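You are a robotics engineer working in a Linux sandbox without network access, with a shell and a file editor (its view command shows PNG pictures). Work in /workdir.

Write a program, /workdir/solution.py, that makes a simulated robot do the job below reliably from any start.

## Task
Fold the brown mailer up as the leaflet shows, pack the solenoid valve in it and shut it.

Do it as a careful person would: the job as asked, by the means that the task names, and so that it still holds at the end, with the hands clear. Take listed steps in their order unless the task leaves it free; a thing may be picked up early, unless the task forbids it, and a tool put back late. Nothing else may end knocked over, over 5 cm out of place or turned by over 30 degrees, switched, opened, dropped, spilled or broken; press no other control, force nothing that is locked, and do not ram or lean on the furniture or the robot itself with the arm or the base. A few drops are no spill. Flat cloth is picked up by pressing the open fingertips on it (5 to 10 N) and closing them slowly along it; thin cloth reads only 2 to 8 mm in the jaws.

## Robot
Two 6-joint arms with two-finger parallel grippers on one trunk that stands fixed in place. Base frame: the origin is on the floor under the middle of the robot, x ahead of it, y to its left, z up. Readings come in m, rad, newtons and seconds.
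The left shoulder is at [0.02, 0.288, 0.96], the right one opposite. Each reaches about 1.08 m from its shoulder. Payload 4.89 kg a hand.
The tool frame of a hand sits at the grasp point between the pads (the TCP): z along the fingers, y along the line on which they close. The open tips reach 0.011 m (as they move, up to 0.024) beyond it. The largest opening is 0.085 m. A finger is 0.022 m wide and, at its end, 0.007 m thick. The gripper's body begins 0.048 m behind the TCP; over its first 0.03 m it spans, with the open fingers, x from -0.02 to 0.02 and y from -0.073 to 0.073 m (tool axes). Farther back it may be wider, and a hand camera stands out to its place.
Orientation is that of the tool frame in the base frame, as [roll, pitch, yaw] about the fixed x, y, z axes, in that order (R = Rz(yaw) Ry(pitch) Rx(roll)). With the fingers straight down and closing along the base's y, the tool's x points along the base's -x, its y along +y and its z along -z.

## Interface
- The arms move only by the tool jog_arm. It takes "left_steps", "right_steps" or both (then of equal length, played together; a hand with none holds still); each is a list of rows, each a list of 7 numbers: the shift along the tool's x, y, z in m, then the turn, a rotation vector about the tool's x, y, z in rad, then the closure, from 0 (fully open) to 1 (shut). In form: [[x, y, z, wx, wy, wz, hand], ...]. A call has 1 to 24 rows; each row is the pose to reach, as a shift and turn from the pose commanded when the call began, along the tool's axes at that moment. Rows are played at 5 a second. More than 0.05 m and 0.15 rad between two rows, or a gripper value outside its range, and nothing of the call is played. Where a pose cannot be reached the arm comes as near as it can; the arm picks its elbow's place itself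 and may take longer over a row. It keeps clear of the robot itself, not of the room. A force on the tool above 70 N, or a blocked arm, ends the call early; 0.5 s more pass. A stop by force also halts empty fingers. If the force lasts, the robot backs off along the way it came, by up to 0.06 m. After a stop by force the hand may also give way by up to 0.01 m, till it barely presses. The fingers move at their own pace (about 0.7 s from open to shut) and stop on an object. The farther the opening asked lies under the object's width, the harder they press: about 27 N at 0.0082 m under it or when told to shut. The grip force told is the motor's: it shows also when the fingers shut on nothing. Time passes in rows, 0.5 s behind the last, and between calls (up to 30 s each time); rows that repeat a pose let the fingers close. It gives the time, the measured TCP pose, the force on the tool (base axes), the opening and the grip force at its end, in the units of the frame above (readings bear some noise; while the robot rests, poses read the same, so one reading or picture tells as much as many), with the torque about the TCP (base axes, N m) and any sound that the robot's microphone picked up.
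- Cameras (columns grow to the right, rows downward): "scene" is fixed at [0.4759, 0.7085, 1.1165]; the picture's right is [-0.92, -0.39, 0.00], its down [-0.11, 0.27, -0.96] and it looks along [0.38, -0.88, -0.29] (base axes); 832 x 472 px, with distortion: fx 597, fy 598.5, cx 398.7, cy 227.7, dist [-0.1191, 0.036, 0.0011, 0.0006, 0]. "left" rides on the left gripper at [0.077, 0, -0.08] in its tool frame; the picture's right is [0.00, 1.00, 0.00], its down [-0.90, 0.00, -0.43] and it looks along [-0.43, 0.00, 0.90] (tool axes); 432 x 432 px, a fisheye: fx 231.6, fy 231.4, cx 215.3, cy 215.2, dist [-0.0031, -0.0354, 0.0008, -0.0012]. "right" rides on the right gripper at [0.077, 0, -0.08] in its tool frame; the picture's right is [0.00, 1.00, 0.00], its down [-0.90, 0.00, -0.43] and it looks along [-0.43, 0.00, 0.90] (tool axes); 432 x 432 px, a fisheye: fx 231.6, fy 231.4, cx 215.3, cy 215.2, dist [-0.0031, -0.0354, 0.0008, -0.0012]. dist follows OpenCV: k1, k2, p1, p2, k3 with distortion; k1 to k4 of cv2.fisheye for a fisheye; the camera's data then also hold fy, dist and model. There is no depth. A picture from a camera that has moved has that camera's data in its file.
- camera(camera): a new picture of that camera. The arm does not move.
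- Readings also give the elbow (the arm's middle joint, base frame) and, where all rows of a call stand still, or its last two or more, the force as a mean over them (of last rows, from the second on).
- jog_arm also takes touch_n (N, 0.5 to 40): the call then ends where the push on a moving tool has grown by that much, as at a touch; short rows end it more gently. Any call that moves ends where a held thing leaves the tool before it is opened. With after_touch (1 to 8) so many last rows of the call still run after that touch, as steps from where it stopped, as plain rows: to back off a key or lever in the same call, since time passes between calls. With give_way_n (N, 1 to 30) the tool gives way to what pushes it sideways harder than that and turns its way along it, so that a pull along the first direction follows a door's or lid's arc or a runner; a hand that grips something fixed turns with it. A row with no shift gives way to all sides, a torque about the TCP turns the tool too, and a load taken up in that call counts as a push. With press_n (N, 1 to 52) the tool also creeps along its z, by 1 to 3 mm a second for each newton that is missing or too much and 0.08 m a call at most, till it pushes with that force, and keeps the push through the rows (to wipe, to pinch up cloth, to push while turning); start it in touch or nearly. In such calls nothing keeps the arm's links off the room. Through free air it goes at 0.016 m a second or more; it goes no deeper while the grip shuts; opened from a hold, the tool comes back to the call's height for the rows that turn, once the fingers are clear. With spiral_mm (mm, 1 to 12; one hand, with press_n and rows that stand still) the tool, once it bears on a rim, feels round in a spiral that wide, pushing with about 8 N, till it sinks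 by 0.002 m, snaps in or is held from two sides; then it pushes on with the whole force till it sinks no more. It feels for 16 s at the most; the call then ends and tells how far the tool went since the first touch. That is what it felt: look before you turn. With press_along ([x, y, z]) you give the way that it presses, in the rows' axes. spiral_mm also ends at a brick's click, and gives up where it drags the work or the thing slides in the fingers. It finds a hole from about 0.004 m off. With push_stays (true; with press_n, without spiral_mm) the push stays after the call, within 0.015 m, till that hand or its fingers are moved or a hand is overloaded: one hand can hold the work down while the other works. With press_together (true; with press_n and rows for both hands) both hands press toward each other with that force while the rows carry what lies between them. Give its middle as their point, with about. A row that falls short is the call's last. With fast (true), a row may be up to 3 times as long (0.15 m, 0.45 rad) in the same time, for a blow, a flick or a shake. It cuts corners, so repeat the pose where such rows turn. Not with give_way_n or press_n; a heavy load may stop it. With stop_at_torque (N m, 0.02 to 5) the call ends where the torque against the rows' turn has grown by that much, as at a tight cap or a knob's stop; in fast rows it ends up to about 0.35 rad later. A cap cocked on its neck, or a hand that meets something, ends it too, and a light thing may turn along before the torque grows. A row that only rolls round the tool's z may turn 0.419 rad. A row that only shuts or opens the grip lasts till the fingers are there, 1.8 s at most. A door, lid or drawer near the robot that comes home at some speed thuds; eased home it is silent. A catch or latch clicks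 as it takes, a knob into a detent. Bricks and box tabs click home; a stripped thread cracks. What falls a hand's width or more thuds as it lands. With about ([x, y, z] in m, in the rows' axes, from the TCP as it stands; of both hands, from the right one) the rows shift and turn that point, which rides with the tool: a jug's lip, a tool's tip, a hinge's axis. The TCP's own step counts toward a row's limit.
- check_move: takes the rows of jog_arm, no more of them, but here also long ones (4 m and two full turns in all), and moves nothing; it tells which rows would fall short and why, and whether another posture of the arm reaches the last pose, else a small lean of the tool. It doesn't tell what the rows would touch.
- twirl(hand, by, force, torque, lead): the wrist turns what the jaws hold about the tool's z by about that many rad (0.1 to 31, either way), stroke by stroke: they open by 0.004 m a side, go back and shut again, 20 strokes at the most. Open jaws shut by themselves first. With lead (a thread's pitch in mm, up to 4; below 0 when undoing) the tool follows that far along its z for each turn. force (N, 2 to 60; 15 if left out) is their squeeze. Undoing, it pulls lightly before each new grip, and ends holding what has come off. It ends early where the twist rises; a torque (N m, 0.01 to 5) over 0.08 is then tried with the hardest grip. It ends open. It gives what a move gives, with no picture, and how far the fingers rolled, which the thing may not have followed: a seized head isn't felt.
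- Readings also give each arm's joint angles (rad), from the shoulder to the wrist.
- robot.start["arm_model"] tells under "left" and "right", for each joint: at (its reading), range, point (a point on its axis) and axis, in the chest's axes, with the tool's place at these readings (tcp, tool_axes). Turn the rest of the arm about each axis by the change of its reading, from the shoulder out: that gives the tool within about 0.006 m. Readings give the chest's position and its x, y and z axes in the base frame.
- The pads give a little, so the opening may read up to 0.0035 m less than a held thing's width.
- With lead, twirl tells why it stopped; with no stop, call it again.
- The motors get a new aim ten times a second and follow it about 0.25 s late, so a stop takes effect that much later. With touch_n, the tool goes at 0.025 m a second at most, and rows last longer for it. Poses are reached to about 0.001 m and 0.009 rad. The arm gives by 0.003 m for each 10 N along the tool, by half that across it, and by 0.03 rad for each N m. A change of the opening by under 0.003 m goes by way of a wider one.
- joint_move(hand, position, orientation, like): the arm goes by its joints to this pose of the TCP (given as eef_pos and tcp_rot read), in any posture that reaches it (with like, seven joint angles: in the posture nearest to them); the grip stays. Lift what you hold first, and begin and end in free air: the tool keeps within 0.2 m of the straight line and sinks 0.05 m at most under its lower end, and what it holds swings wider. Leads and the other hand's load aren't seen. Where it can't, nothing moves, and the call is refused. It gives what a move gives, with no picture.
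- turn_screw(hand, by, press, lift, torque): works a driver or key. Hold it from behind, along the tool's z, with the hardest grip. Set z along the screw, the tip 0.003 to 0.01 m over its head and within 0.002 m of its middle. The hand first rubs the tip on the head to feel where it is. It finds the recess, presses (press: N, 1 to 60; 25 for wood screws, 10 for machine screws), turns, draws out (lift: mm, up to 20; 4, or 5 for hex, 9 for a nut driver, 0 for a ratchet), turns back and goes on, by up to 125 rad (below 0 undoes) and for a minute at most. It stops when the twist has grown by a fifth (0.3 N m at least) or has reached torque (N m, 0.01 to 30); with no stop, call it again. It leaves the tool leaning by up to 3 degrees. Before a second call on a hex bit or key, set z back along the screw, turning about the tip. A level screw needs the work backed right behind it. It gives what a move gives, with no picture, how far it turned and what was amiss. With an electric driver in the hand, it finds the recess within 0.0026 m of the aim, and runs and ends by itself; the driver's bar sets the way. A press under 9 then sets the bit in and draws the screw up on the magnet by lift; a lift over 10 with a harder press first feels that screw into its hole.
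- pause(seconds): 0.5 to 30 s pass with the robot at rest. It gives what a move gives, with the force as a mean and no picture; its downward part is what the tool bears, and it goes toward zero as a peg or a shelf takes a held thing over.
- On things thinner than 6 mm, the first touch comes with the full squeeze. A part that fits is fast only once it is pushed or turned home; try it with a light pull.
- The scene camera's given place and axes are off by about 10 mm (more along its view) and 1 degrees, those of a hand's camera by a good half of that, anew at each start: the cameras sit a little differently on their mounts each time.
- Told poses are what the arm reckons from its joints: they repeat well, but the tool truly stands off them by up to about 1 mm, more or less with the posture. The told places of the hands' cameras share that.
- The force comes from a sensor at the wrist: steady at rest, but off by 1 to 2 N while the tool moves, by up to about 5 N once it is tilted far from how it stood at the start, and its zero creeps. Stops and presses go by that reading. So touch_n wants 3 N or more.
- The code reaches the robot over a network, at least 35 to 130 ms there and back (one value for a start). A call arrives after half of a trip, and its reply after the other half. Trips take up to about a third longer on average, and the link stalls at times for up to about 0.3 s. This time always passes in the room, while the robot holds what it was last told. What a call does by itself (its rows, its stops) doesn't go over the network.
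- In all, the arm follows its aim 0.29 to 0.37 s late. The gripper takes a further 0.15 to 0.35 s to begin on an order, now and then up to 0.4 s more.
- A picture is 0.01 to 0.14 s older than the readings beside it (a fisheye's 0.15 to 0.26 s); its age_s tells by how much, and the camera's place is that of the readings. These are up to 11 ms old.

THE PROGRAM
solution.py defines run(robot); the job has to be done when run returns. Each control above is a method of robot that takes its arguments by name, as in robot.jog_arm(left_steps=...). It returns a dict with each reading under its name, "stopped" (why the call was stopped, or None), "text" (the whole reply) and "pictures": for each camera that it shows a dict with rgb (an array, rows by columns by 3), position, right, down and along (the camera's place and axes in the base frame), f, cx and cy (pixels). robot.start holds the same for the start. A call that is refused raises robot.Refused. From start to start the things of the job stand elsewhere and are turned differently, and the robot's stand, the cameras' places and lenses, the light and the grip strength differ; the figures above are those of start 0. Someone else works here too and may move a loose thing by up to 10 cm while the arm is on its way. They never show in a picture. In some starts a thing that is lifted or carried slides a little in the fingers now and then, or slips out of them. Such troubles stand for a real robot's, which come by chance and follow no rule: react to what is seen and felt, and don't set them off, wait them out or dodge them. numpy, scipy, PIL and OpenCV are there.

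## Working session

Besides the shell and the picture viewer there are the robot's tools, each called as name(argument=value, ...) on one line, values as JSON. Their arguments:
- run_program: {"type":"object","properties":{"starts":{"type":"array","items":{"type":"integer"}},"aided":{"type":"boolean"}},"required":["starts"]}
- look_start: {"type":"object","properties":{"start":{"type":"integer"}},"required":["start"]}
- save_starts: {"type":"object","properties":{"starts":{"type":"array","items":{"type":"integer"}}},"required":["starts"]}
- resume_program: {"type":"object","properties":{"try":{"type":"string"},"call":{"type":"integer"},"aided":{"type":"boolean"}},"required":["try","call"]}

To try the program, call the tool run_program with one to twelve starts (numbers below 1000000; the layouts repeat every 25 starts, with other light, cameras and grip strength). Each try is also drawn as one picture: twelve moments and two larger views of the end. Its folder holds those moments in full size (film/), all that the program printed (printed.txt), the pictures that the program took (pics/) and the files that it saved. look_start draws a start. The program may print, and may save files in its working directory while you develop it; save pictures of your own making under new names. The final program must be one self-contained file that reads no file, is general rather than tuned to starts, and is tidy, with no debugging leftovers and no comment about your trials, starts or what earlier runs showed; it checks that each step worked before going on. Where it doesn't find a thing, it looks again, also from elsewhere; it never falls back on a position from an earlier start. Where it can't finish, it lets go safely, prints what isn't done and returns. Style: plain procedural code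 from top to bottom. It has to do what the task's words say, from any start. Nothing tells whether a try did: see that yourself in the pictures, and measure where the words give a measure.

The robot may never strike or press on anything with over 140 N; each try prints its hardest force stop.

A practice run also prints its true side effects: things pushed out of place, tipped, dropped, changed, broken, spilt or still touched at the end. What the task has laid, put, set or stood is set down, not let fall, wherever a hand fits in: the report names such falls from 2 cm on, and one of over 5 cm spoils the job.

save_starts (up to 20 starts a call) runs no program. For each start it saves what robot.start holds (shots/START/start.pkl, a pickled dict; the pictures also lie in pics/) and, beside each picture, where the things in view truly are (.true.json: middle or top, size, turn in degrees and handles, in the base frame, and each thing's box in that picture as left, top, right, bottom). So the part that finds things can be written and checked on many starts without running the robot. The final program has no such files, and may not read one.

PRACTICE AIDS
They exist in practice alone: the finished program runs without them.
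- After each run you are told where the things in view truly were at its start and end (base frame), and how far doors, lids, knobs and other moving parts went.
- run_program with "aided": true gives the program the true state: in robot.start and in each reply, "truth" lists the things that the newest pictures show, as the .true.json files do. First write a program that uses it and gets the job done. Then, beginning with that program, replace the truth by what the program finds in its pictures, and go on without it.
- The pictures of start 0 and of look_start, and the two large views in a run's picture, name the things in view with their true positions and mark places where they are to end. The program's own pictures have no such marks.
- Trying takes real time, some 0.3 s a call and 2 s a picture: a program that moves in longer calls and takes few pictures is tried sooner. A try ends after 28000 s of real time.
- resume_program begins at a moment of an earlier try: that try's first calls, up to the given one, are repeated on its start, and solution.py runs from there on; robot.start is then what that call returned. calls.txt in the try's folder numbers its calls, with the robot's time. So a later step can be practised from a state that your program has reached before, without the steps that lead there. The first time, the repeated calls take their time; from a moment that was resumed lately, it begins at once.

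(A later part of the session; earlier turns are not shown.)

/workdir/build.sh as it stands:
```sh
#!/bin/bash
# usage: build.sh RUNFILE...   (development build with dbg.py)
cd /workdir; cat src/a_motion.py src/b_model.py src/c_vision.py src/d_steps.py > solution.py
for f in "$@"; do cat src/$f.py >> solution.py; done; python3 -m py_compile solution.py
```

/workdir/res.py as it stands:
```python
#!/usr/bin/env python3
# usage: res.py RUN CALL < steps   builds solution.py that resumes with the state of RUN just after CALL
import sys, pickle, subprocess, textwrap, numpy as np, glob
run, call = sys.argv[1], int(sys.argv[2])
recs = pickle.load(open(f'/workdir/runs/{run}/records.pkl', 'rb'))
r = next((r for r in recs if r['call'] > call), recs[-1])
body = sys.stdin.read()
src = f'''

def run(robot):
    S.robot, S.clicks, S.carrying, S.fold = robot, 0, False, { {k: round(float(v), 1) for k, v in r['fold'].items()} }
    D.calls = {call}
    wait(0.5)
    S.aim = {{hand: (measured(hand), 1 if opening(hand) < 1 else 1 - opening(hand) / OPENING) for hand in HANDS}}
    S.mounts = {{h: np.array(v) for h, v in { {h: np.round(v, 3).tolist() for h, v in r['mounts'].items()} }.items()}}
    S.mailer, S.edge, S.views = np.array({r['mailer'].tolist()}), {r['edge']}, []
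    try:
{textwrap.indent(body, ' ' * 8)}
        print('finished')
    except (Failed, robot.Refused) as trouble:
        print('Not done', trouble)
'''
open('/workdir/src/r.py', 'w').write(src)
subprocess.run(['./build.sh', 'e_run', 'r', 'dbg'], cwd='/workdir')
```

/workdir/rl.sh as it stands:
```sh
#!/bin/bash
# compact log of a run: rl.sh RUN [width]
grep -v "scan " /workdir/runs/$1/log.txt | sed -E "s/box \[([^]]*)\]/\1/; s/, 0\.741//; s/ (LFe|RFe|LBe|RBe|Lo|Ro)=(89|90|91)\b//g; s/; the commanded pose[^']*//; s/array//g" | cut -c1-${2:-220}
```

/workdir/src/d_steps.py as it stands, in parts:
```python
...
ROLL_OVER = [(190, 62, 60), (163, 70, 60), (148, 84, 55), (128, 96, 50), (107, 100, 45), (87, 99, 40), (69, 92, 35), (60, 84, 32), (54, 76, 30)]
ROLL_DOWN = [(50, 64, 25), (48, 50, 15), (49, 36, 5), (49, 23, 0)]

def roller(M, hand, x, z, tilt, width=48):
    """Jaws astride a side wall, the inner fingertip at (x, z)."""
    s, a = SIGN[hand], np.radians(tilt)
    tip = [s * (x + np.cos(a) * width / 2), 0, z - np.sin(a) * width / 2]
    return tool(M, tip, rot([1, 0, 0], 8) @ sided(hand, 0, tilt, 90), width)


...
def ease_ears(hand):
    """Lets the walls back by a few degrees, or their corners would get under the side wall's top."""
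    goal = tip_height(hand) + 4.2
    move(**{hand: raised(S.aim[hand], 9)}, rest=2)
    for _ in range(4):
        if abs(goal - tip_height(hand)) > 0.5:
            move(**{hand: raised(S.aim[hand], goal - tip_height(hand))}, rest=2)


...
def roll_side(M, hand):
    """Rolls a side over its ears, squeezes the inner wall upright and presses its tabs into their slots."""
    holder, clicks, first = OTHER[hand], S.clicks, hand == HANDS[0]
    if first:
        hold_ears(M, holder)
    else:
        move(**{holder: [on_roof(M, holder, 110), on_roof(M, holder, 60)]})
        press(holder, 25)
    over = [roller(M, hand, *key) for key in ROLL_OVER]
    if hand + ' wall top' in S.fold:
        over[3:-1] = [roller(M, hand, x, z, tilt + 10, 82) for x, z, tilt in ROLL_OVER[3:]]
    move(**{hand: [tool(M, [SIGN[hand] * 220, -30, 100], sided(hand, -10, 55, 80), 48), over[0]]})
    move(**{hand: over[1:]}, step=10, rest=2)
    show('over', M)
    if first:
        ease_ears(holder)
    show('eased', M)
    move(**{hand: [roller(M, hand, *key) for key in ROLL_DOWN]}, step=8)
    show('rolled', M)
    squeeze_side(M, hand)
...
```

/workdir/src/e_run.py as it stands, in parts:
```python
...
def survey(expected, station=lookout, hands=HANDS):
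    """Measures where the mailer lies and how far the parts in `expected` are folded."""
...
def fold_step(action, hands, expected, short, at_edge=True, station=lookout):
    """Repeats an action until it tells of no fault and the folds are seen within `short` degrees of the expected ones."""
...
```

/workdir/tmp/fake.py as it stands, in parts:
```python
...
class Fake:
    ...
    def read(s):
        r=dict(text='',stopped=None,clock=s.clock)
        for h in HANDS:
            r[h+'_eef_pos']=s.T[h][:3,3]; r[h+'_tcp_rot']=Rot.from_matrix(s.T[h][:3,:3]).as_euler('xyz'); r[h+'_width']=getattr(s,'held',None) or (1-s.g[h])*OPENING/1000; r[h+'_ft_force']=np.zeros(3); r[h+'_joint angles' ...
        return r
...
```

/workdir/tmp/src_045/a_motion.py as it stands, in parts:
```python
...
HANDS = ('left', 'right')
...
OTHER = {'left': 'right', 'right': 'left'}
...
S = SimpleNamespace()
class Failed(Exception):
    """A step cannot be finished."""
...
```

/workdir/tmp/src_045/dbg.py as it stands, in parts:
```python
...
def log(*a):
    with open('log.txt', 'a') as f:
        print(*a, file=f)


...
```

resume_program(try="050_start111", call=135, aided=true)

```text
start 111: the program ran to its end; ended at 350 s after 42 calls; force stops 1, the hardest at 70 N; side effects: none; picture: runs/052_start111/film.png
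truly, at the start (base frame, m): brown mailer middle [0.838, 0.088, 0.741], turned 56.0 degrees; solenoid valve middle [0.88, -0.205, 0.753], turned 122.0 degrees; brown mailer inside top [0.834, 0.09, 0.743], turned 56.0 degrees; brown mailer tuck flap middle [0.641, 0.221, 0.741], turned to -0.0 degrees (shut 90.0, open 0.0); brown mailer left lid wing middle [0.646, 0.095, 0.741], turned to 0.0 degrees (shut 90.0, open 0.0); brown mailer lid middle [0.704, 0.179, 0.741], turned to -0.0 degrees (shut 90.0, open 0.0); brown mailer left inner wall middle [0.735, -0.063, 0.741], turned to 0.0 degrees (shut 90.0, open 0.0); brown mailer right lid wing middle [0.761, 0.263, 0.741], turned to 0.0 degrees (shut 90.0, open 0.0); brown mailer left wall top middle [0.752, -0.038, 0.741], turned to 0.0 degrees (shut 90.0, open 0.0); brown mailer left back ear middle [0.708, 0.039, 0.741], turned to 0.0 degrees (shut 90.0, open 0.0); brown mailer back wall middle [0.77, 0.134, 0.741], turned to -0.0 degrees (shut 90.0, open 0.0); brown mailer left outer wall middle [0.77, -0.012, 0.741], turned to -0.0 degrees (shut 90.0, open 0.0); brown mailer left front ear middle [0.84, -0.051, 0.741], turned to -0.0 degrees (shut 90.0, open 0.0)
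truly, at the end (base frame, m): brown mailer middle [0.61, -0.001, 0.741], turned -90.0 degrees; solenoid valve middle [0.88, -0.205, 0.753], turned 122.0 degrees; brown mailer inside top [0.614, -0.001, 0.743], turned -90.0 degrees; brown mailer right lid wing middle [0.675, -0.103, 0.849], turned to -0.5 degrees (shut 90.0, open 0.0); brown mailer left lid wing middle [0.675, 0.101, 0.849], turned to 1.2 degrees (shut 90.0, open 0.0); brown mailer right wall top middle [0.61, -0.091, 0.797], turned to 87.7 degrees (shut 90.0, open 0.0); brown mailer left wall top middle [0.61, 0.089, 0.797], turned to 88.6 degrees (shut 90.0, open 0.0); brown mailer left front ear middle [0.578, 0.089, 0.769], turned to 89.4 degrees (shut 90.0, open 0.0); brown mailer right outer wall middle [0.61, -0.094, 0.769], turned to 89.4 degrees (shut 90.0, open 0.0); brown mailer left outer wall middle [0.61, 0.093, 0.769], turned to 89.4 degrees (shut 90.0, open 0.0); brown mailer right inner wall middle [0.61, -0.087, 0.77], turned to 91.6 degrees (shut 90.0, open 0.0); brown mailer left inner wall middle [0.61, 0.086, 0.77], turned to 90.6 degrees (shut 90.0, open 0.0); brown mailer right back ear middle [0.643, -0.091, 0.77], turned to 89.4 degrees (shut 90.0, open 0.0); brown mailer left back ear middle [0.643, 0.089, 0.77], turned to 89.4 degrees (shut 90.0, open 0.0); brown mailer tuck flap middle [0.684, -0.001, 0.924], turned to 0.8 degrees (shut 90.0, open 0.0); brown mailer lid middle [0.675, -0.001, 0.848], turned to -0.9 degrees (shut 90.0, open 0.0)
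truly, parts that move: brown mailer tuck flap turns from 90 (shut) to 0 (open) degrees: -0 at the start, -0 to 1 on the way, 0.8 at the end; brown mailer left lid wing turns from 90 (shut) to 0 (open) degrees: 0 at the start, 0 to 1.4 on the way, 1.2 at the end; brown mailer lid turns from 90 (shut) to 0 (open) degrees: -0 at the start, -10.3 to 5.1 on the way, -0.9 at the end; brown mailer left inner wall turns from 90 (shut) to 0 (open) degrees: 0 at the start, 0 to 109.4 on the way, 90.6 at the end; brown mailer right lid wing turns from 90 (shut) to 0 (open) degrees: 0 at the start, -0.5 to 0.8 on the way, -0.5 at the end; brown mailer left wall top turns from 90 (shut) to 0 (open) degrees: 0 at the start, 0 to 90 on the way, 88.6 at the end; brown mailer left back ear turns from 90 (shut) to 0 (open) degrees: 0 at the start, -1.8 to 151.9 on the way, 89.4 at the end; brown mailer back wall turns from 90 (shut) to 0 (open) degrees: -0 at the start, -0.6 to 135.3 on the way, 84.2 at the end
finished
```

```bash
cd /workdir && ./rl.sh 052_start111 260
```

```text
[142 275s] ears held: 0.608, 0.0 y-90 F=93 B=90 lid=-9 RFe=93 Ro=48 | r 90,2,37.5 F0,-2,15 w21
[144 282s] over: 0.608, 0.0 y-90 F=93 RFe=93 Lt=53 Li=13 Ro=47 | l -75,1,65.2 F-3,-1,3 w48 | r 90,2,35.9 F-1,-2,19 w22
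[147 287s] eased: 0.608, 0.0 y-90 F=86 RFe=92 RBe=88 Lt=55 Li=11 Ro=47 | l -75,1,65.0 F-1,-2,3 w48 | r 91,0,40.0 F0,-1,4 w20
[148 289s] rolled: 0.608, 0.0 y-90 F=86 B=84 RFe=92 RBe=88 Lt=87 Li=46 Ro=47 | l -74,1,24.2 F1,1,2 w48 | r 91,-0,39.8 F-0,-1,4 w20
[149 293s] squeezed: 0.609, -0.001 y-90 F=87 RFe=92 RBe=88 Lt=71 Li=109 Ro=47 | l -89,1,13.1 F0,1,3 w9 | r 90,0,40.1 F1,-1,5 w20
[151 299s] released: 0.609, -0.001 y-90 F=87 RFe=92 RBe=88 Lt=72 Li=107 Ro=47 | l -90,-0,90.6 F0,0,-0 w0 | r 91,0,40.2 F1,-1,5 w20
   ! 153 ['heard: click, click']
[154 303s] roof: 0.609, -0.001 y-90 F=87 RFe=92 RBe=88 Lt=84 Li=95 Ro=47 | l -89,0,57.9 F0,-5,19 w0 | r 91,-1,40.0 F1,-1,4 w20
[160 311s] == survey at 0.028,-0.002,-90.0 err -0.4,-0.7,0.0 B=83 F=79/90 Lt=77/84 Li=94/95 [155, 201]
[164 326s] over: 0.61, -0.001 y-90 RFe=92 Lt=89 Li=91 Rt=54 Ri=13 | l -88,1,57.2 F-0,-3,25 w0 | r 75,-0,64.9 F2,0,2 w48
[164 326s] eased: 0.61, -0.001 y-90 RFe=92 Lt=89 Li=91 Rt=54 Ri=13 | l -88,1,57.2 F-0,-3,25 w0 | r 75,-0,64.9 F2,0,2 w48
[165 328s] rolled: 0.61, -0.001 y-90 F=87 B=84 RFe=92 Lt=90 Li=91 Rt=92 Ri=39 | l -88,1,57.1 F1,-3,24 w0 | r 72,-1,24.6 F-0,-0,2 w48
[166 332s] squeezed: 0.61, -0.001 y-90 F=87 Lt=90 Li=91 Rt=72 Ri=108 | l -88,1,57.2 F1,-3,24 w0 | r 90,-0,16.3 F7,-1,12 w9
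[168 338s] released: 0.61, -0.001, 0.742 y-90 Lt=90 Li=90 Rt=74 Ri=105 | l -88,1,57.2 F1,-3,24 w0 | r 89,-1,90.0 F0,-0,-0 w0
   ! 170 ['heard: click, click']
[171 343s] roof: 0.61, -0.001 y-90 Lt=90 Li=90 Rt=88 Ri=92 | l -88,2,57.2 F2,-1,23 w0 | r 87,-1,57.5 F-1,-6,20 w0
[177 350s] == survey at 0.029,-0.001,-90.1 err 0.4,-1.0,-0.1 B=84 F=78/89 Lt=77/89 Rt=90/88 Ri=90/92 [158, 185]
```

```bash
cd /workdir && sed -i 's/goal = tip_height(hand) + 4.2/goal = tip_height(hand) + 3.7/' src/d_steps.py && ./res.py 050_start111 135 <<'E'
global squeeze_side
real, skipped = squeeze_side, set()
def squeeze_side(M, hand):
    if hand in skipped:
        return real(M, hand)
    skipped.add(hand)
    log('## squeeze skipped')
S.fold = {'back wall': 77, 'front wall': 69, 'left front ear': 89, 'left back ear': 91, 'right front ear': 89, 'right back ear': 91, 'left outer wall': 47, 'right outer wall': 48}
for hand in HANDS:
    fold_step(roll_side, [hand], {hand + ' outer wall': 90, hand + ' wall top': 90, hand + ' inner wall': 90, 'front wall': 88, 'back wall': 88}, 25)
E
```

```text
(no output)
```

resume_program(try="050_start111", call=135, aided=true)

```text
start 111: the program ran to its end; ended at 378 s after 65 calls; force stops 0; side effects: mailer left side is still touched; mailer left roll is still touched; mailer left inner is still touched; picture: runs/053_start111/film.png
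truly, at the start (base frame, m): brown mailer middle [0.838, 0.088, 0.741], turned 56.0 degrees; solenoid valve middle [0.88, -0.205, 0.753], turned 122.0 degrees; brown mailer inside top [0.834, 0.09, 0.743], turned 56.0 degrees; brown mailer tuck flap middle [0.641, 0.221, 0.741], turned to -0.0 degrees (shut 90.0, open 0.0); brown mailer left lid wing middle [0.646, 0.095, 0.741], turned to 0.0 degrees (shut 90.0, open 0.0); brown mailer lid middle [0.704, 0.179, 0.741], turned to -0.0 degrees (shut 90.0, open 0.0); brown mailer left inner wall middle [0.735, -0.063, 0.741], turned to 0.0 degrees (shut 90.0, open 0.0); brown mailer right lid wing middle [0.761, 0.263, 0.741], turned to 0.0 degrees (shut 90.0, open 0.0); brown mailer left wall top middle [0.752, -0.038, 0.741], turned to 0.0 degrees (shut 90.0, open 0.0); brown mailer left back ear middle [0.708, 0.039, 0.741], turned to 0.0 degrees (shut 90.0, open 0.0); brown mailer back wall middle [0.77, 0.134, 0.741], turned to -0.0 degrees (shut 90.0, open 0.0); brown mailer left outer wall middle [0.77, -0.012, 0.741], turned to -0.0 degrees (shut 90.0, open 0.0); brown mailer left front ear middle [0.84, -0.051, 0.741], turned to -0.0 degrees (shut 90.0, open 0.0)
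truly, at the end (base frame, m): brown mailer middle [0.683, 0.25, 0.911], turned -91.0 degrees; solenoid valve middle [0.88, -0.205, 0.753], turned 122.0 degrees; brown mailer inside top [0.687, 0.249, 0.912], turned -91.0 degrees; brown mailer left inner wall middle [0.685, 0.258, 1.061], turned to 93.2 degrees (shut 90.0, open 0.0); brown mailer left wall top middle [0.685, 0.285, 1.057], turned to -3.0 degrees (shut 90.0, open 0.0); brown mailer left outer wall middle [0.684, 0.284, 1.027], turned to 18.6 degrees (shut 90.0, open 0.0); brown mailer left front ear middle [0.648, 0.252, 1.008], turned to 88.8 degrees (shut 90.0, open 0.0); brown mailer left back ear middle [0.751, 0.253, 1.007], turned to 87.1 degrees (shut 90.0, open 0.0); brown mailer front wall middle [0.624, 0.224, 0.922], turned to 76.5 degrees (shut 90.0, open 0.0); brown mailer left lid wing middle [0.838, 0.249, 1.02], turned to -0.4 degrees (shut 90.0, open 0.0); brown mailer back wall middle [0.762, 0.24, 0.915], turned to 27.2 degrees (shut 90.0, open 0.0); brown mailer lid middle [0.836, 0.213, 0.925], turned to -6.1 degrees (shut 90.0, open 0.0); brown mailer right front ear middle [0.646, 0.188, 0.836], turned to 83.9 degrees (shut 90.0, open 0.0); brown mailer right back ear middle [0.751, 0.188, 0.83], turned to 70.2 degrees (shut 90.0, open 0.0); brown mailer right outer wall middle [0.683, 0.193, 0.811], turned to 41.6 degrees (shut 90.0, open 0.0); brown mailer tuck flap middle [0.908, 0.189, 0.933], turned to 1.3 degrees (shut 90.0, open 0.0)
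truly, parts that move: brown mailer tuck flap turns from 90 (shut) to 0 (open) degrees: -0 at the start, -0 to 3 on the way, 1.3 at the end; brown mailer left lid wing turns from 90 (shut) to 0 (open) degrees: 0 at the start, -0.4 to 1.3 on the way, -0.4 at the end; brown mailer lid turns from 90 (shut) to 0 (open) degrees: -0 at the start, -12.2 to 0.6 on the way, -6.1 at the end; brown mailer left inner wall turns from 90 (shut) to 0 (open) degrees: 0 at the start, 0 to 113.8 on the way, 93.2 at the end; brown mailer right lid wing turns from 90 (shut) to 0 (open) degrees: 0 at the start, -1.3 to 0.7 on the way, -1.2 at the end; brown mailer left wall top turns from 90 (shut) to 0 (open) degrees: 0 at the start, -8.5 to 99.3 on the way, -3 at the end; brown mailer left back ear turns from 90 (shut) to 0 (open) degrees: 0 at the start, 0 to 102.9 on the way, 87.1 at the end; brown mailer back wall turns from 90 (shut) to 0 (open) degrees: -0 at the start, -1.6 to 92.2 on the way, 27.2 at the end
Not done the mailer is not to be seen
```

```bash
cd /workdir && ./rl.sh 053_start111 260
```

```text
[142 273s] ears held: 0.608, 0.0 y-90 F=93 B=90 lid=-7 RFe=93 RBe=88 Ro=48 | r 90,2,38.3 F-0,-2,16 w18
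[144 280s] over: 0.608, 0.0 y-90 F=93 RFe=93 Lt=54 Li=13 Ro=48 | l -75,0,65.1 F-3,-1,3 w48 | r 90,2,36.1 F-1,-2,19 w18
[147 284s] eased: 0.608, 0.0 y-90 lid=-4 RFe=92 RBe=88 Lt=55 Li=12 Ro=48 | l -75,0,65.1 F-2,-2,3 w48 | r 91,1,40.1 F-1,-0,4 w17
[148 286s] rolled: 0.608, 0.0 y-90 F=88 B=88 RFe=92 RBe=88 Lt=99 Li=32 Ro=48 | l -73,1,24.1 F-0,1,3 w48 | r 91,1,40.4 F-0,-0,4 w17
## squeeze skipped
   ! 150 ['stopped in row 15 (left hand): the held thing left the tool'] ['l', ([ 0., -1., -0.]), ([0.1, 0.1, 0. ])] ['r', ([-0.,  0.,  1.]), ([-0., -0.,  0.])]
[151 293s] released: 0.606, -0.018 y-95 B=75 RFe=83 LBe=88 RBe=86 Lo=52 Lt=56 Li=30 Ro=40 | l -89,0,90.1 F0,0,-0 w0 | r 91,-0,37.6 F0,-0,0 w20
[154 298s] roof: 0.606, -0.018 y-95 B=76 RFe=83 RBe=86 Lo=47 Lt=77 Li=38 Ro=40 | l -89,1,58.0 F-2,-2,19 w0 | r 91,-1,37.8 F1,-0,1 w20
[163 308s] == survey at 0.024,-0.019,-94.7 err 0.0,-1.9,0.1 B=73 F=80/83 Lo=50/50 Ro=48/40 Lt=44/56 Li=46/30 [127, 153]
[169 322s] ears held: 0.606, -0.019, 0.742 y-95 F=91 B=92 lid=-11 RFe=85 RBe=86 Lt=55 Li=30 Ro=28 | r 89,2,37.5 F0,-2,15 w21
[171 330s] over: 0.605, -0.027, 0.751 y-94 t6 F=93 RFe=98 LBe=88 RBe=97 Lo=58 Lt=-8 Li=114 Ro=37 | l -80,0,65.1 F-8,-1,-1 w54 | r 90,2,35.0 F4,-2,20 w22
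[173 334s] eased: 0.604, -0.032, 0.752 y-95 t6 F=90 B=90 RFe=106 LBe=88 RBe=104 Lo=54 Lt=-4 Li=112 Ro=37 | l -77,0,65.5 F-3,-1,1 w54 | r 90,0,38.2 F1,-0,4 w21
[174 336s] rolled: 0.605, -0.036 y-95 F=90 LFe=110 RFe=107 LBe=103 RBe=105 Lo=64 Lt=20 Li=100 Ro=37 | l -75,2,32.4 F-6,-1,17 w54 | r 90,-0,37.8 F-2,-1,2 w20
[175 340s] squeezed: 0.605, -0.028 y-95 F=89 RFe=97 LBe=87 RBe=95 Lo=62 Lt=21 Li=100 Ro=37 | l -85,2,28.8 F8,-1,27 w54 | r 90,0,38.7 F-1,-1,4 w20
[177 344s] squeezed: 0.605, -0.028 y-95 F=89 LFe=87 RFe=97 LBe=87 RBe=95 Lo=62 Lt=22 Li=98 Ro=37 | l -85,2,28.3 F8,2,26 w54 | r 90,0,38.7 F-1,-1,4 w20
[179 348s] squeezed: 0.605, -0.027 y-95 F=89 LFe=87 RFe=96 LBe=87 RBe=94 Lo=62 Lt=22 Li=98 Ro=37 | l -86,2,27.7 F6,1,24 w54 | r 90,0,38.7 F-1,-0,4 w20
[182 356s] released: 0.569, 0.06, 0.735 y-178 t45 F=77 lid=-5 tuck=3 LFe=87 RFe=84 LBe=87 RBe=70 Lo=45 Lt=-4 Li=93 | l -90,0,94.3 F0,2,0 w55 | r 90,-0,36.7 F1,-3,0 w21
[185 360s] roof: 0.516, 0.069, 0.737 y178 t4 F=78 B=13 lid=-6 LFe=109 RFe=84 LBe=87 RBe=70 Lo=56 Lt=24 Li=95 | l -88,1,29.9 F2,-0,13 w55 | r 90,-0,36.7 F-1,-0,-0 w20
search 0.89 [46, 5]
search 1.54 [59, 9]
search 1.55 [60, 10]
search 1.55 [60, 7]
```

```bash
cd /workdir && python3 - <<'E'
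p='src/d_steps.py'; s=open(p).read()
s=s.replace("""ROLL_DOWN = [""","""ROLL_CURLED = [(190, 62, 60), (150, 90, 60, 70), (128, 100, 60, 80), (94, 106, 60, 82), (75, 106, 58, 82), (59, 104, 58, 76), (55, 90, 48, 64), (54, 76, 38, 53)]
ROLL_DOWN = [""")
s=s.replace("""    over = [roller(M, hand, *key) for key in ROLL_OVER]
    if hand + ' wall top' in S.fold:
        over[3:-1] = [roller(M, hand, x, z, tilt + 10, 82) for x, z, tilt in ROLL_OVER[3:]]
""","""    over = [roller(M, hand, *key) for key in (ROLL_CURLED if S.fold.get(hand + ' wall top', 0) > 30 else ROLL_OVER)]
""")
open(p,'w').write(s)
E
./build.sh e_run r dbg
```

```text
(no output)
```

resume_program(try="050_start111", call=135, aided=true)

```text
start 111: the program ran to its end; ended at 424 s after 92 calls; force stops 1, the hardest at 74 N; side effects: none; picture: runs/054_start111/film.png
truly, at the start (base frame, m): brown mailer middle [0.838, 0.088, 0.741], turned 56.0 degrees; solenoid valve middle [0.88, -0.205, 0.753], turned 122.0 degrees; brown mailer inside top [0.834, 0.09, 0.743], turned 56.0 degrees; brown mailer tuck flap middle [0.641, 0.221, 0.741], turned to -0.0 degrees (shut 90.0, open 0.0); brown mailer left lid wing middle [0.646, 0.095, 0.741], turned to 0.0 degrees (shut 90.0, open 0.0); brown mailer lid middle [0.704, 0.179, 0.741], turned to -0.0 degrees (shut 90.0, open 0.0); brown mailer left inner wall middle [0.735, -0.063, 0.741], turned to 0.0 degrees (shut 90.0, open 0.0); brown mailer right lid wing middle [0.761, 0.263, 0.741], turned to 0.0 degrees (shut 90.0, open 0.0); brown mailer left wall top middle [0.752, -0.038, 0.741], turned to 0.0 degrees (shut 90.0, open 0.0); brown mailer left back ear middle [0.708, 0.039, 0.741], turned to 0.0 degrees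 (shut 90.0, open 0.0); brown mailer back wall middle [0.77, 0.134, 0.741], turned to -0.0 degrees (shut 90.0, open 0.0); brown mailer left outer wall middle [0.77, -0.012, 0.741], turned to -0.0 degrees (shut 90.0, open 0.0); brown mailer left front ear middle [0.84, -0.051, 0.741], turned to -0.0 degrees (shut 90.0, open 0.0)
truly, at the end (base frame, m): brown mailer middle [0.611, -0.051, 0.741], turned -99.0 degrees; solenoid valve middle [0.88, -0.205, 0.753], turned 122.0 degrees; brown mailer inside top [0.615, -0.052, 0.743], turned -99.0 degrees; brown mailer left inner wall middle [0.629, 0.06, 0.811], turned to 60.1 degrees (shut 90.0, open 0.0); brown mailer left wall top middle [0.632, 0.076, 0.787], turned to 20.6 degrees (shut 90.0, open 0.0); brown mailer right inner wall middle [0.582, -0.229, 0.762], turned to -0.1 degrees (shut 90.0, open 0.0); brown mailer right front ear middle [0.558, -0.14, 0.773], turned to 75.3 degrees (shut 90.0, open 0.0); brown mailer right wall top middle [0.587, -0.2, 0.755], turned to -0.0 degrees (shut 90.0, open 0.0); brown mailer left front ear middle [0.588, 0.043, 0.773], turned to 90.4 degrees (shut 90.0, open 0.0); brown mailer left outer wall middle [0.629, 0.058, 0.763], turned to 50.6 degrees (shut 90.0, open 0.0); brown mailer left lid wing middle [0.727, 0.033, 0.837], turned to 0.4 degrees (shut 90.0, open 0.0); brown mailer right lid wing middle [0.695, -0.168, 0.837], turned to -1.2 degrees (shut 90.0, open 0.0); brown mailer right back ear middle [0.635, -0.154, 0.773], turned to 70.5 degrees (shut 90.0, open 0.0); brown mailer right outer wall middle [0.592, -0.17, 0.748], turned to 13.4 degrees (shut 90.0, open 0.0); brown mailer left back ear middle [0.664, 0.029, 0.773], turned to 95.6 degrees (shut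 90.0, open 0.0); brown mailer front wall middle [0.551, -0.042, 0.768], turned to 75.4 degrees (shut 90.0, open 0.0)
truly, parts that move: brown mailer tuck flap turns from 90 (shut) to 0 (open) degrees: -0 at the start, -0 to 0.9 on the way, 0.7 at the end; brown mailer left lid wing turns from 90 (shut) to 0 (open) degrees: 0 at the start, 0 to 1.3 on the way, 0.4 at the end; brown mailer lid turns from 90 (shut) to 0 (open) degrees: -0 at the start, -19.4 to 0.6 on the way, -19.1 at the end; brown mailer left inner wall turns from 90 (shut) to 0 (open) degrees: 0 at the start, 0 to 110.6 on the way, 60.1 at the end; brown mailer right lid wing turns from 90 (shut) to 0 (open) degrees: 0 at the start, -1.3 to 0.7 on the way, -1.2 at the end; brown mailer left wall top turns from 90 (shut) to 0 (open) degrees: 0 at the start, -0.9 to 99.2 on the way, 20.6 at the end; brown mailer left back ear turns from 90 (shut) to 0 (open) degrees: 0 at the start, 0 to 164 on the way, 95.6 at the end; brown mailer back wall turns from 90 (shut) to 0 (open) degrees: -0 at the start, -0 to 92.7 on the way, 72.8 at the end
Not done it did not stay folded: left outer wall, left wall top, left inner wall, front wall, back wall
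```

```bash
cd /workdir && ./rl.sh 054_start111 260
```

```text
[142 273s] ears held: 0.608, 0.0 y-90 F=93 B=90 lid=-7 RFe=93 RBe=88 Ro=48 | r 90,2,38.3 F-0,-2,16 w18
[144 280s] over: 0.608, 0.0 y-90 F=93 RFe=93 Lt=54 Li=13 Ro=48 | l -75,0,65.1 F-3,-1,3 w48 | r 90,2,36.1 F-1,-2,19 w18
[147 284s] eased: 0.608, 0.0 y-90 lid=-4 RFe=92 RBe=88 Lt=55 Li=12 Ro=48 | l -75,0,65.1 F-2,-2,3 w48 | r 91,1,40.1 F-1,-0,4 w17
[148 286s] rolled: 0.608, 0.0 y-90 F=88 B=88 RFe=92 RBe=88 Lt=99 Li=32 Ro=48 | l -73,0,24.3 F0,1,3 w48 | r 91,1,40.4 F0,-0,4 w17
## squeeze skipped
   ! 150 ['stopped in row 18 (left hand): the held thing left the tool'] ['l', ([ 0., -0., -0.]), ([0., 0., 0.])] ['r', ([-2., -0.,  3.]), ([-0. , -0.1, -0. ])]
[151 294s] released: 0.622, -0.007 y-101 B=92 RFe=80 LBe=88 RBe=88 Lo=52 Lt=56 Li=31 Ro=38 | l -89,-0,90.5 F-0,1,0 w0 | r 91,-0,39.3 F-0,-2,3 w20
[154 298s] roof: 0.622, -0.007 y-101 B=92 LFe=95 RFe=80 LBe=88 RBe=88 Lo=38 Lt=76 Li=44 Ro=38 | l -88,0,62.2 F2,-3,19 w0 | r 91,-0,39.5 F-0,-1,2 w20
[163 309s] == survey at 0.042,-0.006,-101.4 err -0.5,-0.7,-0.3 B=64 F=74/74/79 Lo=45/45 Ro=48/38 Lt=34/56 Li=57/31 [140, 179]
[165 315s] pressed: 0.623, -0.007 y-101 F=74 B=73 lid=-19 RFe=79 LBe=88 RBe=88 Lo=45 Lt=56 Li=31 Ro=38 | r 0,5,4.7 F2,-2,10 w0
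[166 316s] dragged: 0.614, -0.006 y-101 F=74 B=72 lid=-19 RFe=79 LBe=88 RBe=88 Lo=45 Lt=56 Li=31 Ro=39 | r 2,-8,4.9 F1,3,13 w0
[170 320s] == survey at 0.033,-0.006,-101.3 err -0.3,-0.5,-0.4/79 Ro=48/39 Lt=34/56 Li=57/31 [125, 164]
[176 333s] ears held: 0.613, -0.006 y-101 F=93 B=91 lid=-19 RFe=80 RBe=88 Lt=56 Li=31 | r 90,1,39.2 F1,-1,16 w19
[178 340s] over: 0.61, -0.037 y-99 F=77 B=73 RFe=75 LBe=88 RBe=88 Lo=54 Lt=62 Li=33 Ro=13 | l -76,-0,60.4 F-0,-2,1 w53 | r 90,0,16.0 F0,-0,-0 w20
[180 343s] eased: 0.61, -0.037 y-99 F=77 B=73 RFe=75 LBe=88 RBe=88 Lo=54 Lt=62 Li=33 Ro=13 | l -76,-0,60.4 F0,-3,1 w53 | r 91,0,20.0 F-0,-0,-0 w20
[181 346s] rolled: 0.617, -0.027 y-99 F=88 B=92 LFe=143 RFe=75 LBe=164 RBe=88 Lo=82 Lt=44 Li=67 Ro=14 | l -64,2,51.1 F15,-3,53 w54 | r 91,-1,20.5 F-0,0,-0 w20
   ! 182 ['stopped in row 5 (left hand): the force on the tool passed its limit at 74 N (the readings are from after the '] ['l', ([0., 2., 8.]), ([-0.6,  0.4,  0.1])] ['r', ([-0.,  1.,  1.]), ([-0.1,  0. ,  0. ])]
[194 361s] == survey at 0.035,-0.031,-100.1 err 0.7,-0.8,0.1 B=63 F=78/77/76 Lo=51/52 Ro=48/14 Lt=33/21 Li=50/60 [121, 165]
[200 374s] ears held: 0.617, -0.03, 0.742 y-100 F=93 B=90 lid=-19 RFe=75 RBe=87 Lt=21 Li=60 | r 90,1,40.7 F2,-1,17 w20
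[202 381s] over: 0.616, -0.029, 0.742 y-100 t1 B=93 RFe=74 LBe=95 RBe=88 Lo=88 Lt=20 Li=60 Ro=12 | l -75,-0,59.8 F-2,-2,1 w54 | r 90,1,21.7 F0,-1,8 w25
   ! 203 ['stopped in row 3 (right hand): the held thing left the tool'] ['l', ([-2.,  0.,  2.]), ([ 0.1, -0.2,  0.2])] ['r', ([-0.,  0., -0.]), ([-0.1, -0.1,  0. ])]
[205 385s] eased: 0.613, -0.048 y-99 F=76 B=73 RFe=75 LBe=95 RBe=88 Lo=66 Lt=27 Li=67 Ro=13 | l -75,-0,59.8 F-0,-2,1 w54 | r 89,1,25.6 F0,0,-0 w20
[206 388s] rolled: 0.621, -0.031 y-97 F=76 B=92 LFe=98 RFe=72 LBe=161 RBe=76 Lo=92 Lt=10 Li=98 Ro=4 | l -67,3,44.2 F12,2,37 w56 | r 89,0,26.5 F-1,-0,-0 w20
[207 391s] squeezed: 0.617, -0.016 y-101 F=76 B=86 RFe=61 LBe=145 RBe=54 Lt=13 Li=96 Ro=11 | l -89,-0,21.2 F-4,1,11 w57 | r 89,1,26.0 F-1,-0,0 w20
[209 396s] squeezed: 0.614, -0.023 y-101 F=75 B=78 RFe=70 LBe=124 RBe=64 Lo=83 Lt=17 Li=93 Ro=12 | l -88,-0,19.8 F-1,2,6 w56 | r 89,1,26.0 F-1,-0,0 w20
[211 401s] squeezed: 0.613, -0.028 y-101 F=75 B=77 RFe=74 LBe=116 RBe=70 Lo=82 Lt=21 Li=90 Ro=13 | l -87,-0,20.0 F-0,1,11 w50 | r 89,1,25.8 F-0,-1,-0 w20
   ! 214 ['stopped in row 3 (left hand): the held thing left the tool'] ['l', ([2., 1., 1.]), ([-0. ,  0.1, -0. ])] ['r', ([ 0., -0., -1.]), ([ 0.1,  0. , -0. ])]
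[215 409s] released: 0.611, -0.051 y-99 F=75 B=73 RFe=75 LBe=96 RBe=70 Lo=52 Lt=21 Li=60 Ro=13 | l -88,-1,87.7 F0,-0,0 w0 | r 89,1,25.6 F0,-0,-0 w20
[218 414s] roof: 0.611, -0.051 y-99 F=75 B=73 RFe=75 LBe=96 RBe=70 Lo=46 Lt=39 Li=80 Ro=13 | l -89,-1,57.2 F-2,-4,19 w0 | r 89,1,25.9 F-0,-0,-0 w20
[227 423s] == survey at 0.030,-0.052,-99.2 err 1.3,-0.9,-0.1 B=63 F=76/75/75/70 Lo=50/51 Ro=48/13 Lt=5/21 Li=78/60 [114, 156]
```

```bash
cd /workdir && python3 - <<'E'
import re
p='src/d_steps.py'; s=open(p).read()
s=re.sub(r"ROLL_CURLED = .*\n","",s,count=1)
s=s.replace("""    over = [roller(M, hand, *key) for key in (ROLL_CURLED if S.fold.get(hand + ' wall top', 0) > 30 else ROLL_OVER)]
""","""    over = [roller(M, hand, *key) for key in ROLL_OVER]
""")
s=s.replace("""    holder, clicks, first = OTHER[hand], S.clicks, hand == HANDS[0]
""","""    holder, clicks, first = OTHER[hand], S.clicks, hand == HANDS[0]
    if S.fold[hand + ' outer wall'] < 70 and S.fold.get(hand + ' wall top', 0) + S.fold.get(hand + ' inner wall', 0) > 55:
        raise Failed('the side has sprung back curled')
""")
open(p,'w').write(s)
E
./res.py 050_start111 158 <<'E'
S.fold = {'back wall': 77, 'front wall': 69, 'left front ear': 89, 'left back ear': 91, 'right front ear': 89, 'right back ear': 91, 'left outer wall': 47, 'right outer wall': 48}
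want = lambda hand: {hand + ' outer wall': 90, hand + ' wall top': 90, hand + ' inner wall': 90, 'front wall': 88, 'back wall': 88}
survey(want('left'))
log({k: round(v) for k, v in S.fold.items()})
for hand in HANDS:
    fold_step(roll_side, [hand], want(hand), 25)
E
```

```text
(no output)
```

resume_program(try="050_start111", call=158, aided=true)

```text
start 111: the program ran to its end; ended at 566 s after 161 calls; force stops 0; side effects: mailer left inner is still touched; picture: runs/055_start111/film.png
truly, at the start (base frame, m): brown mailer middle [0.838, 0.088, 0.741], turned 56.0 degrees; solenoid valve middle [0.88, -0.205, 0.753], turned 122.0 degrees; brown mailer inside top [0.834, 0.09, 0.743], turned 56.0 degrees; brown mailer tuck flap middle [0.641, 0.221, 0.741], turned to -0.0 degrees (shut 90.0, open 0.0); brown mailer left lid wing middle [0.646, 0.095, 0.741], turned to 0.0 degrees (shut 90.0, open 0.0); brown mailer lid middle [0.704, 0.179, 0.741], turned to -0.0 degrees (shut 90.0, open 0.0); brown mailer left inner wall middle [0.735, -0.063, 0.741], turned to 0.0 degrees (shut 90.0, open 0.0); brown mailer right lid wing middle [0.761, 0.263, 0.741], turned to 0.0 degrees (shut 90.0, open 0.0); brown mailer left wall top middle [0.752, -0.038, 0.741], turned to 0.0 degrees (shut 90.0, open 0.0); brown mailer left back ear middle [0.708, 0.039, 0.741], turned to 0.0 degrees (shut 90.0, open 0.0); brown mailer back wall middle [0.77, 0.134, 0.741], turned to -0.0 degrees (shut 90.0, open 0.0); brown mailer left outer wall middle [0.77, -0.012, 0.741], turned to -0.0 degrees (shut 90.0, open 0.0); brown mailer left front ear middle [0.84, -0.051, 0.741], turned to -0.0 degrees (shut 90.0, open 0.0)
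truly, at the end (base frame, m): brown mailer middle [0.303, 0.101, 0.105], turned 3.0 degrees; solenoid valve middle [0.88, -0.205, 0.753], turned 122.0 degrees; brown mailer inside top [0.303, 0.097, 0.105], turned 3.0 degrees
truly, parts that move: brown mailer tuck flap turns from 90 (shut) to 0 (open) degrees: -0 at the start, -0 to 0.9 on the way, 0.8 at the end; brown mailer left lid wing turns from 90 (shut) to 0 (open) degrees: 0 at the start, -1.3 to 1.3 on the way, -1.3 at the end; brown mailer lid turns from 90 (shut) to 0 (open) degrees: -0 at the start, -10.6 to 0.2 on the way, -1.7 at the end; brown mailer left inner wall turns from 90 (shut) to 0 (open) degrees: 0 at the start, -1.8 to 77.7 on the way, 39.8 at the end; brown mailer right lid wing turns from 90 (shut) to 0 (open) degrees: 0 at the start, -0.3 to 0 on the way, -0.2 at the end; brown mailer left wall top turns from 90 (shut) to 0 (open) degrees: 0 at the start, 0 to 45.8 on the way, 21.1 at the end; brown mailer left back ear turns from 90 (shut) to 0 (open) degrees: 0 at the start, 0 to 92.6 on the way, 84.8 at the end; brown mailer back wall turns from 90 (shut) to 0 (open) degrees: -0 at the start, -0 to 91.3 on the way, 39.1 at the end
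Not done the mailer is not to be seen
```

```bash
cd /workdir && cat runs/055_start111/log.txt | sed -E "s/box \[([^]]*)\]/\1/; s/, 0\.741//" | cut -c1-240
```

```text
   scan left outer wall 106 110 2.0
   scan left wall top 90 40 0.0
   scan left inner wall 90 0 0.0
   scan front wall 84 110 109.0
   scan back wall 92 90 60.0
   scan left outer wall 90 95 16.0
   scan left wall top 89 75 5.0
   scan left inner wall 90 0 0.0
   scan front wall 80 75 2.0
   scan back wall 87 85 12.5
   scan left outer wall 81 90 87.0
   scan left wall top 83 80 1.0
   scan left inner wall 92 75 0.0
   scan front wall 80 80 8.0
   scan back wall 88 85 10.0
[168 319s] == survey at 0.048,-0.050,-94.3 err -110.8,12.4,-10.1 B=88/74 F=80/77 Lo=81 Lt=83/6 Li=92/-1 [18, 82]
{'back wall': 88, 'front wall': 80, 'left front ear': 89, 'left back ear': 91, 'right front ear': 89, 'right back ear': 91, 'left outer wall': 81, 'right outer wall': 48, 'left wall top': 83, 'left inner wall': 92}
[170 324s] pressed: 0.627, -0.162, 0.742 y-84 F=77 B=74 LFe=91 RFe=94 LBe=88 RBe=88 Lt=6 Ro=45 | r 0,5,4.9 F1,-2,9 w0
[171 326s] dragged: 0.614, -0.111, 0.742 y-82 F=76 B=68 LFe=90 RFe=94 LBe=88 RBe=88 Lt=6 Ro=44 | r -55,-18,4.7 F5,1,12 w0
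search 1.11 [95, 61]
[181 334s] == survey at 0.033,-0.112,-81.9 err 1.4,-0.7,0.2 Lo=81/13 Lt=83/6 Li=92/-1 [164, 148]
[183 338s] pressed: 0.613, -0.11 y-82 F=76 B=68 LFe=90 RFe=94 LBe=88 RBe=88 Lo=13 Lt=6 Ro=44 | r 0,5,4.9 F1,-2,10 w0
   ! 184 ["right hand out of reach, approached as far as the arm can: row 12 (row 12: the arm would meet the robot's body"]
[184 342s] dragged: 0.621, -0.036 y-84 F=76 B=68 LFe=90 RFe=93 LBe=88 RBe=88 Lo=19 Lt=6 Ro=43 | r -105,18,4.8 F4,-1,12 w0
[194 349s] == survey at 0.035,0.049,-89.0 err -85.2,3.3,-5.0 B=88/68 Lt=83/6 Li=92/-1 [54, 55]
[196 353s] pressed: 0.615, -0.036 y-84 F=88 B=58 LFe=90 RFe=93 LBe=82 RBe=88 Lo=19 Lt=6 Ro=43 | r 0,6,5.1 F-0,1,8 w0
[197 355s] dragged: 0.614, -0.083 y-81 F=77 B=64 LFe=91 RFe=93 LBe=82 RBe=88 Lo=19 Lt=6 Ro=43 | r 56,-1,4.8 F-5,-1,12 w0
[204 361s] == survey at 0.013,0.001,-84.2 err -87.8,-7.9,-3.1 B=88/64 Lo=81/19 Lt=83/6 Li=92/-1 [61, 39]
[206 365s] pressed: 0.609, -0.086, 0.745 y-78 t6 F=83 B=64 LFe=89 RFe=93 LBe=82 RBe=88 Lo=19 Lt=6 Ro=43 | r -0,5,5.6 F1,-1,8 w0
[207 366s] dragged: 0.618, -0.087 y-80 F=77 B=60 LFe=90 RFe=93 LBe=82 RBe=88 Lo=18 Lt=6 Ro=43 | r 1,25,5.0 F-1,-5,12 w0
[211 370s] == survey at 0.029,0.002,-85.5 err -88.2,-0.3,-3.4 B=88/60 Lo=81/18 Lt=83/6 Li=92/-1 [53, 44]
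[217 383s] ears held: 0.622, -0.085 y-82 F=77 B=60 LFe=90 RFe=93 LBe=82 RBe=88 Lo=18 Lt=6 Ro=43 | r 90,-0,2.3 F-0,-1,3 w20
[219 391s] over: 0.622, -0.085 y-82 F=77 B=60 LFe=90 RFe=93 LBe=82 RBe=88 Lo=18 Lt=6 Ro=43 | l -75,-1,64.4 F-2,-1,2 w48 | r 90,0,2.2 F2,-5,20 w21
   ! 220 ['stopped in row 3 (right hand): the held thing left the tool; the commanded pose is now the measured one'] ['l', array([-1.,  2.,  2.]), array([-0.1, -0.1, -0. ])] ['r', array([ 0., -0., -0.]), array([0. , 0.1, 0. ])]
[222 394s] eased: 0.622, -0.085 y-82 F=77 B=60 LFe=90 RFe=93 LBe=82 RBe=88 Lo=18 Lt=6 Ro=43 | l -75,-0,64.1 F-2,-1,2 w48 | r 90,-0,6.1 F-0,-0,-0 w20
[223 397s] rolled: 0.622, -0.085 y-82 F=77 B=60 LFe=90 RFe=93 LBe=82 RBe=88 Lo=9 Lt=6 Ro=43 | l -73,-0,23.5 F-0,1,1 w48 | r 90,-0,6.1 F-1,-0,0 w20
[224 401s] squeezed: 0.621, -0.085 y-82 F=77 B=60 LFe=90 RFe=93 LBe=82 RBe=88 Lo=3 Lt=6 Ro=43 | l -88,-0,11.8 F0,1,1 w6 | r 90,-0,6.1 F-0,-1,-0 w20
[226 407s] released: 0.621, -0.085 y-82 F=77 B=60 LFe=90 RFe=93 LBe=82 RBe=88 Lo=13 Lt=6 Ro=43 | l -89,-0,89.9 F0,-0,-0 w0 | r 90,-0,6.0 F0,-0,-0 w20
[229 412s] roof: 0.621, -0.085 y-82 F=77 B=60 LFe=90 RFe=93 LBe=82 RBe=88 Lt=6 Ro=43 | l -90,-1,6.1 F0,0,1 w0 | r 90,-0,6.0 F0,-0,-0 w20
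   scan left outer wall 110 110 1.0
   scan left wall top 90 85 0.0
   scan left inner wall 90 0 0.0
   scan front wall 104 115 10.5
   scan back wall 85 65 259.0
[235 419s] == survey at 0.027,0.012,-85.9 err -97.6,-0.8,-3.8 B=65/60 F=110/77 Lo=110 Lt=90/6 Li=90/-1 [49, 34]
[241 432s] ears held: 0.621, -0.085 y-82 F=77 B=60 LFe=90 RFe=93 LBe=82 RBe=88 Lo=13 Lt=6 Ro=43 | r 90,1,2.5 F-0,-0,2 w20
[243 440s] over: 0.622, -0.085 y-82 F=77 B=60 LFe=90 RFe=93 LBe=82 RBe=88 Lo=13 Lt=6 Ro=43 | l -74,-0,63.9 F-1,-1,2 w48 | r 90,1,2.2 F1,-4,20 w18
   ! 244 ['stopped in row 3 (right hand): the held thing left the tool; the commanded pose is now the measured one'] ['l', array([-2.,  1.,  2.]), array([ 0. , -0.1,  0.1])] ['r', array([-0., -0.,  1.]), array([-0., -0.,  0.])]
[246 445s] eased: 0.622, -0.085 y-82 F=77 B=60 LFe=90 RFe=93 LBe=82 RBe=88 Lo=13 Lt=6 Ro=43 | l -74,0,63.7 F-1,-1,2 w48 | r 89,1,5.8 F-0,-0,-0 w20
[247 447s] rolled: 0.622, -0.085 y-82 F=77 B=60 LFe=90 RFe=93 LBe=82 RBe=88 Lo=8 Lt=6 Ro=43 | l -73,-0,23.0 F0,0,1 w48 | r 89,1,5.8 F-0,-0,-0 w20
[248 451s] squeezed: 0.622, -0.085 y-83 F=77 B=60 LFe=90 RFe=93 LBe=82 RBe=88 Lt=6 Ro=43 | l -88,0,11.2 F0,1,1 w4 | r 89,1,5.8 F0,-0,-0 w20
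[250 457s] released: 0.622, -0.085 y-83 F=77 B=60 LFe=90 RFe=93 LBe=82 RBe=88 Lo=13 Lt=5 Ro=43 | l -89,-0,89.8 F0,0,0 w0 | r 89,1,5.8 F-0,-0,-0 w20
[253 462s] roof: 0.622, -0.085 y-83 F=77 B=60 LFe=90 RFe=93 LBe=82 RBe=88 Lt=4 Ro=43 | l -88,0,4.8 F0,0,1 w0 | r 89,1,5.8 F-0,-1,-1 w20
   scan left outer wall 111 115 -1.5
   scan left wall top 90 100 1.0
   scan left inner wall 90 0 0.0
   scan front wall 96 120 62.5
   scan back wall 84 65 307.0
search 1.09 [109, 86]
   scan left outer wall 85 5 3001.0
   scan left wall top 87 0 757.0
   scan left inner wall 93 0 3712.0
   scan front wall 78 85 4.0
   scan back wall 61 60 -15.0
[262 472s] == survey at 0.041,-0.086,-82.6 err 0.4,-0.9,0.2 B=61 F=78/77 LBe=91/82 Lo=15/12 Lt=-0/5 Li=-0/-2 [215, 183]
[264 477s] pressed: 0.622, -0.085 y-83 F=77 B=60 LFe=90 RFe=93 LBe=82 RBe=88 Lo=12 Lt=5 Ro=43 | r 0,5,4.7 F1,-3,10 w0
[265 480s] dragged: 0.62, -0.014 y-85 F=77 B=62 LFe=90 RFe=93 LBe=82 RBe=88 Lo=18 Lt=6 Ro=42 | r -100,5,4.9 F5,-1,12 w0
[272 486s] == survey at 0.039,-0.014,-84.7 err 0.3,-0.6,0.1 LBe=91/82 [209, 173]
[274 490s] pressed: 0.62, -0.013 y-85 F=77 B=62 LFe=90 RFe=93 LBe=82 RBe=88 Lo=18 Lt=6 Ro=42 | r -0,6,4.7 F2,-3,10 w0
[275 491s] dragged: 0.615, -0.013 y-85 F=77 B=62 LFe=90 RFe=93 LBe=82 RBe=88 Lo=18 Lt=6 Ro=42 | r -1,-3,4.9 F0,4,11 w0
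[279 495s] == survey at 0.033,-0.014,-84.7 err 0.8,-1.1,0.1 LBe=91/82 [192, 167]
[285 508s] ears held: 0.616, -0.014 y-84 F=92 B=86 RFe=92 RBe=88 Lt=6 Ro=42 | r 90,1,35.7 F0,-2,15 w24
[287 515s] over: 0.616, -0.014, 0.742 y-84 F=92 LFe=90 RFe=93 LBe=89 RBe=88 Lo=88 Lt=8 Ro=42 | l -74,-1,64.2 F-3,-1,3 w48 | r 90,1,35.8 F-0,-3,20 w22
[291 522s] eased: 0.617, -0.019, 0.742 y-84 F=86 LFe=90 RFe=95 LBe=88 RBe=89 Lo=82 Lt=8 Ro=42 | l -74,-1,63.9 F-2,-2,2 w48 | r 90,1,39.5 F-0,-1,4 w21
[292 525s] rolled: 0.617, -0.019 y-84 F=85 LFe=90 RFe=95 LBe=88 RBe=89 Lo=79 Lt=15 Li=37 Ro=42 | l -73,1,38.3 F-7,-1,32 w52 | r 90,0,40.0 F-0,-1,4 w21
[293 529s] squeezed: 0.614, -0.04, 0.75 y-87 t5 F=85 B=76 LFe=83 RFe=103 LBe=88 RBe=88 Lo=56 Lt=39 Li=30 Ro=42 | l -87,1,29.7 F-5,-0,38 w33 | r 90,1,39.1 F-1,3,2 w20
[295 533s] squeezed: 0.612, -0.045, 0.759 y-88 t11 F=84 B=76 LFe=83 RFe=105 LBe=86 RBe=88 Lo=57 Lt=44 Li=29 Ro=42 | l -83,1,27.2 F6,0,32 w34 | r 90,1,39.1 F-2,3,1 w19
[297 537s] squeezed: 0.612, -0.046, 0.759 y-88 t11 F=84 B=76 LFe=83 RFe=105 LBe=86 RBe=88 Lo=56 Lt=45 Li=28 Ro=42 | l -83,0,26.5 F7,-1,29 w34 | r 90,1,39.0 F-2,1,2 w19
[300 545s] released: 0.534, 0.068, 0.652 y180 t67 F=76 B=39 LFe=78 RFe=93 LBe=85 RBe=87 Lo=-13 Lt=20 Li=15 | l -88,-1,89.7 F1,-0,1 w3 | r 90,0,37.8 F-0,-0,0 w20
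[303 549s] roof: 0.469, 0.055, 0.689 y-175 t34 F=76 B=39 LFe=78 RFe=93 LBe=85 RBe=87 Lo=-35 Lt=13 Li=78 | l -89,2,42.9 F-2,2,15 w3 | r 90,0,38.0 F-0,-0,0 w20
   ! 306 ['heard: thud', 'stopped in row 13 (left hand): the held thing left the tool; the commanded pose is now the measured one'] ['l', array([-0.,  0.,  2.]), array([ 0.,  0., -0.])] ['r', array([-0.,  1.,  1.]), array([-0.2, -0. , -0. ]
   scan left outer wall 90 120 386.0
   scan left wall top 90 30 0.0
   scan left inner wall 90 0 0.0
   scan front wall 88 120 133.5
   scan back wall 88 120 11554.5
search 0.00 [0, 0]
search -0.08 [0, 0]
search 0.02 [0, 0]
search -0.02 [0, 2]
```

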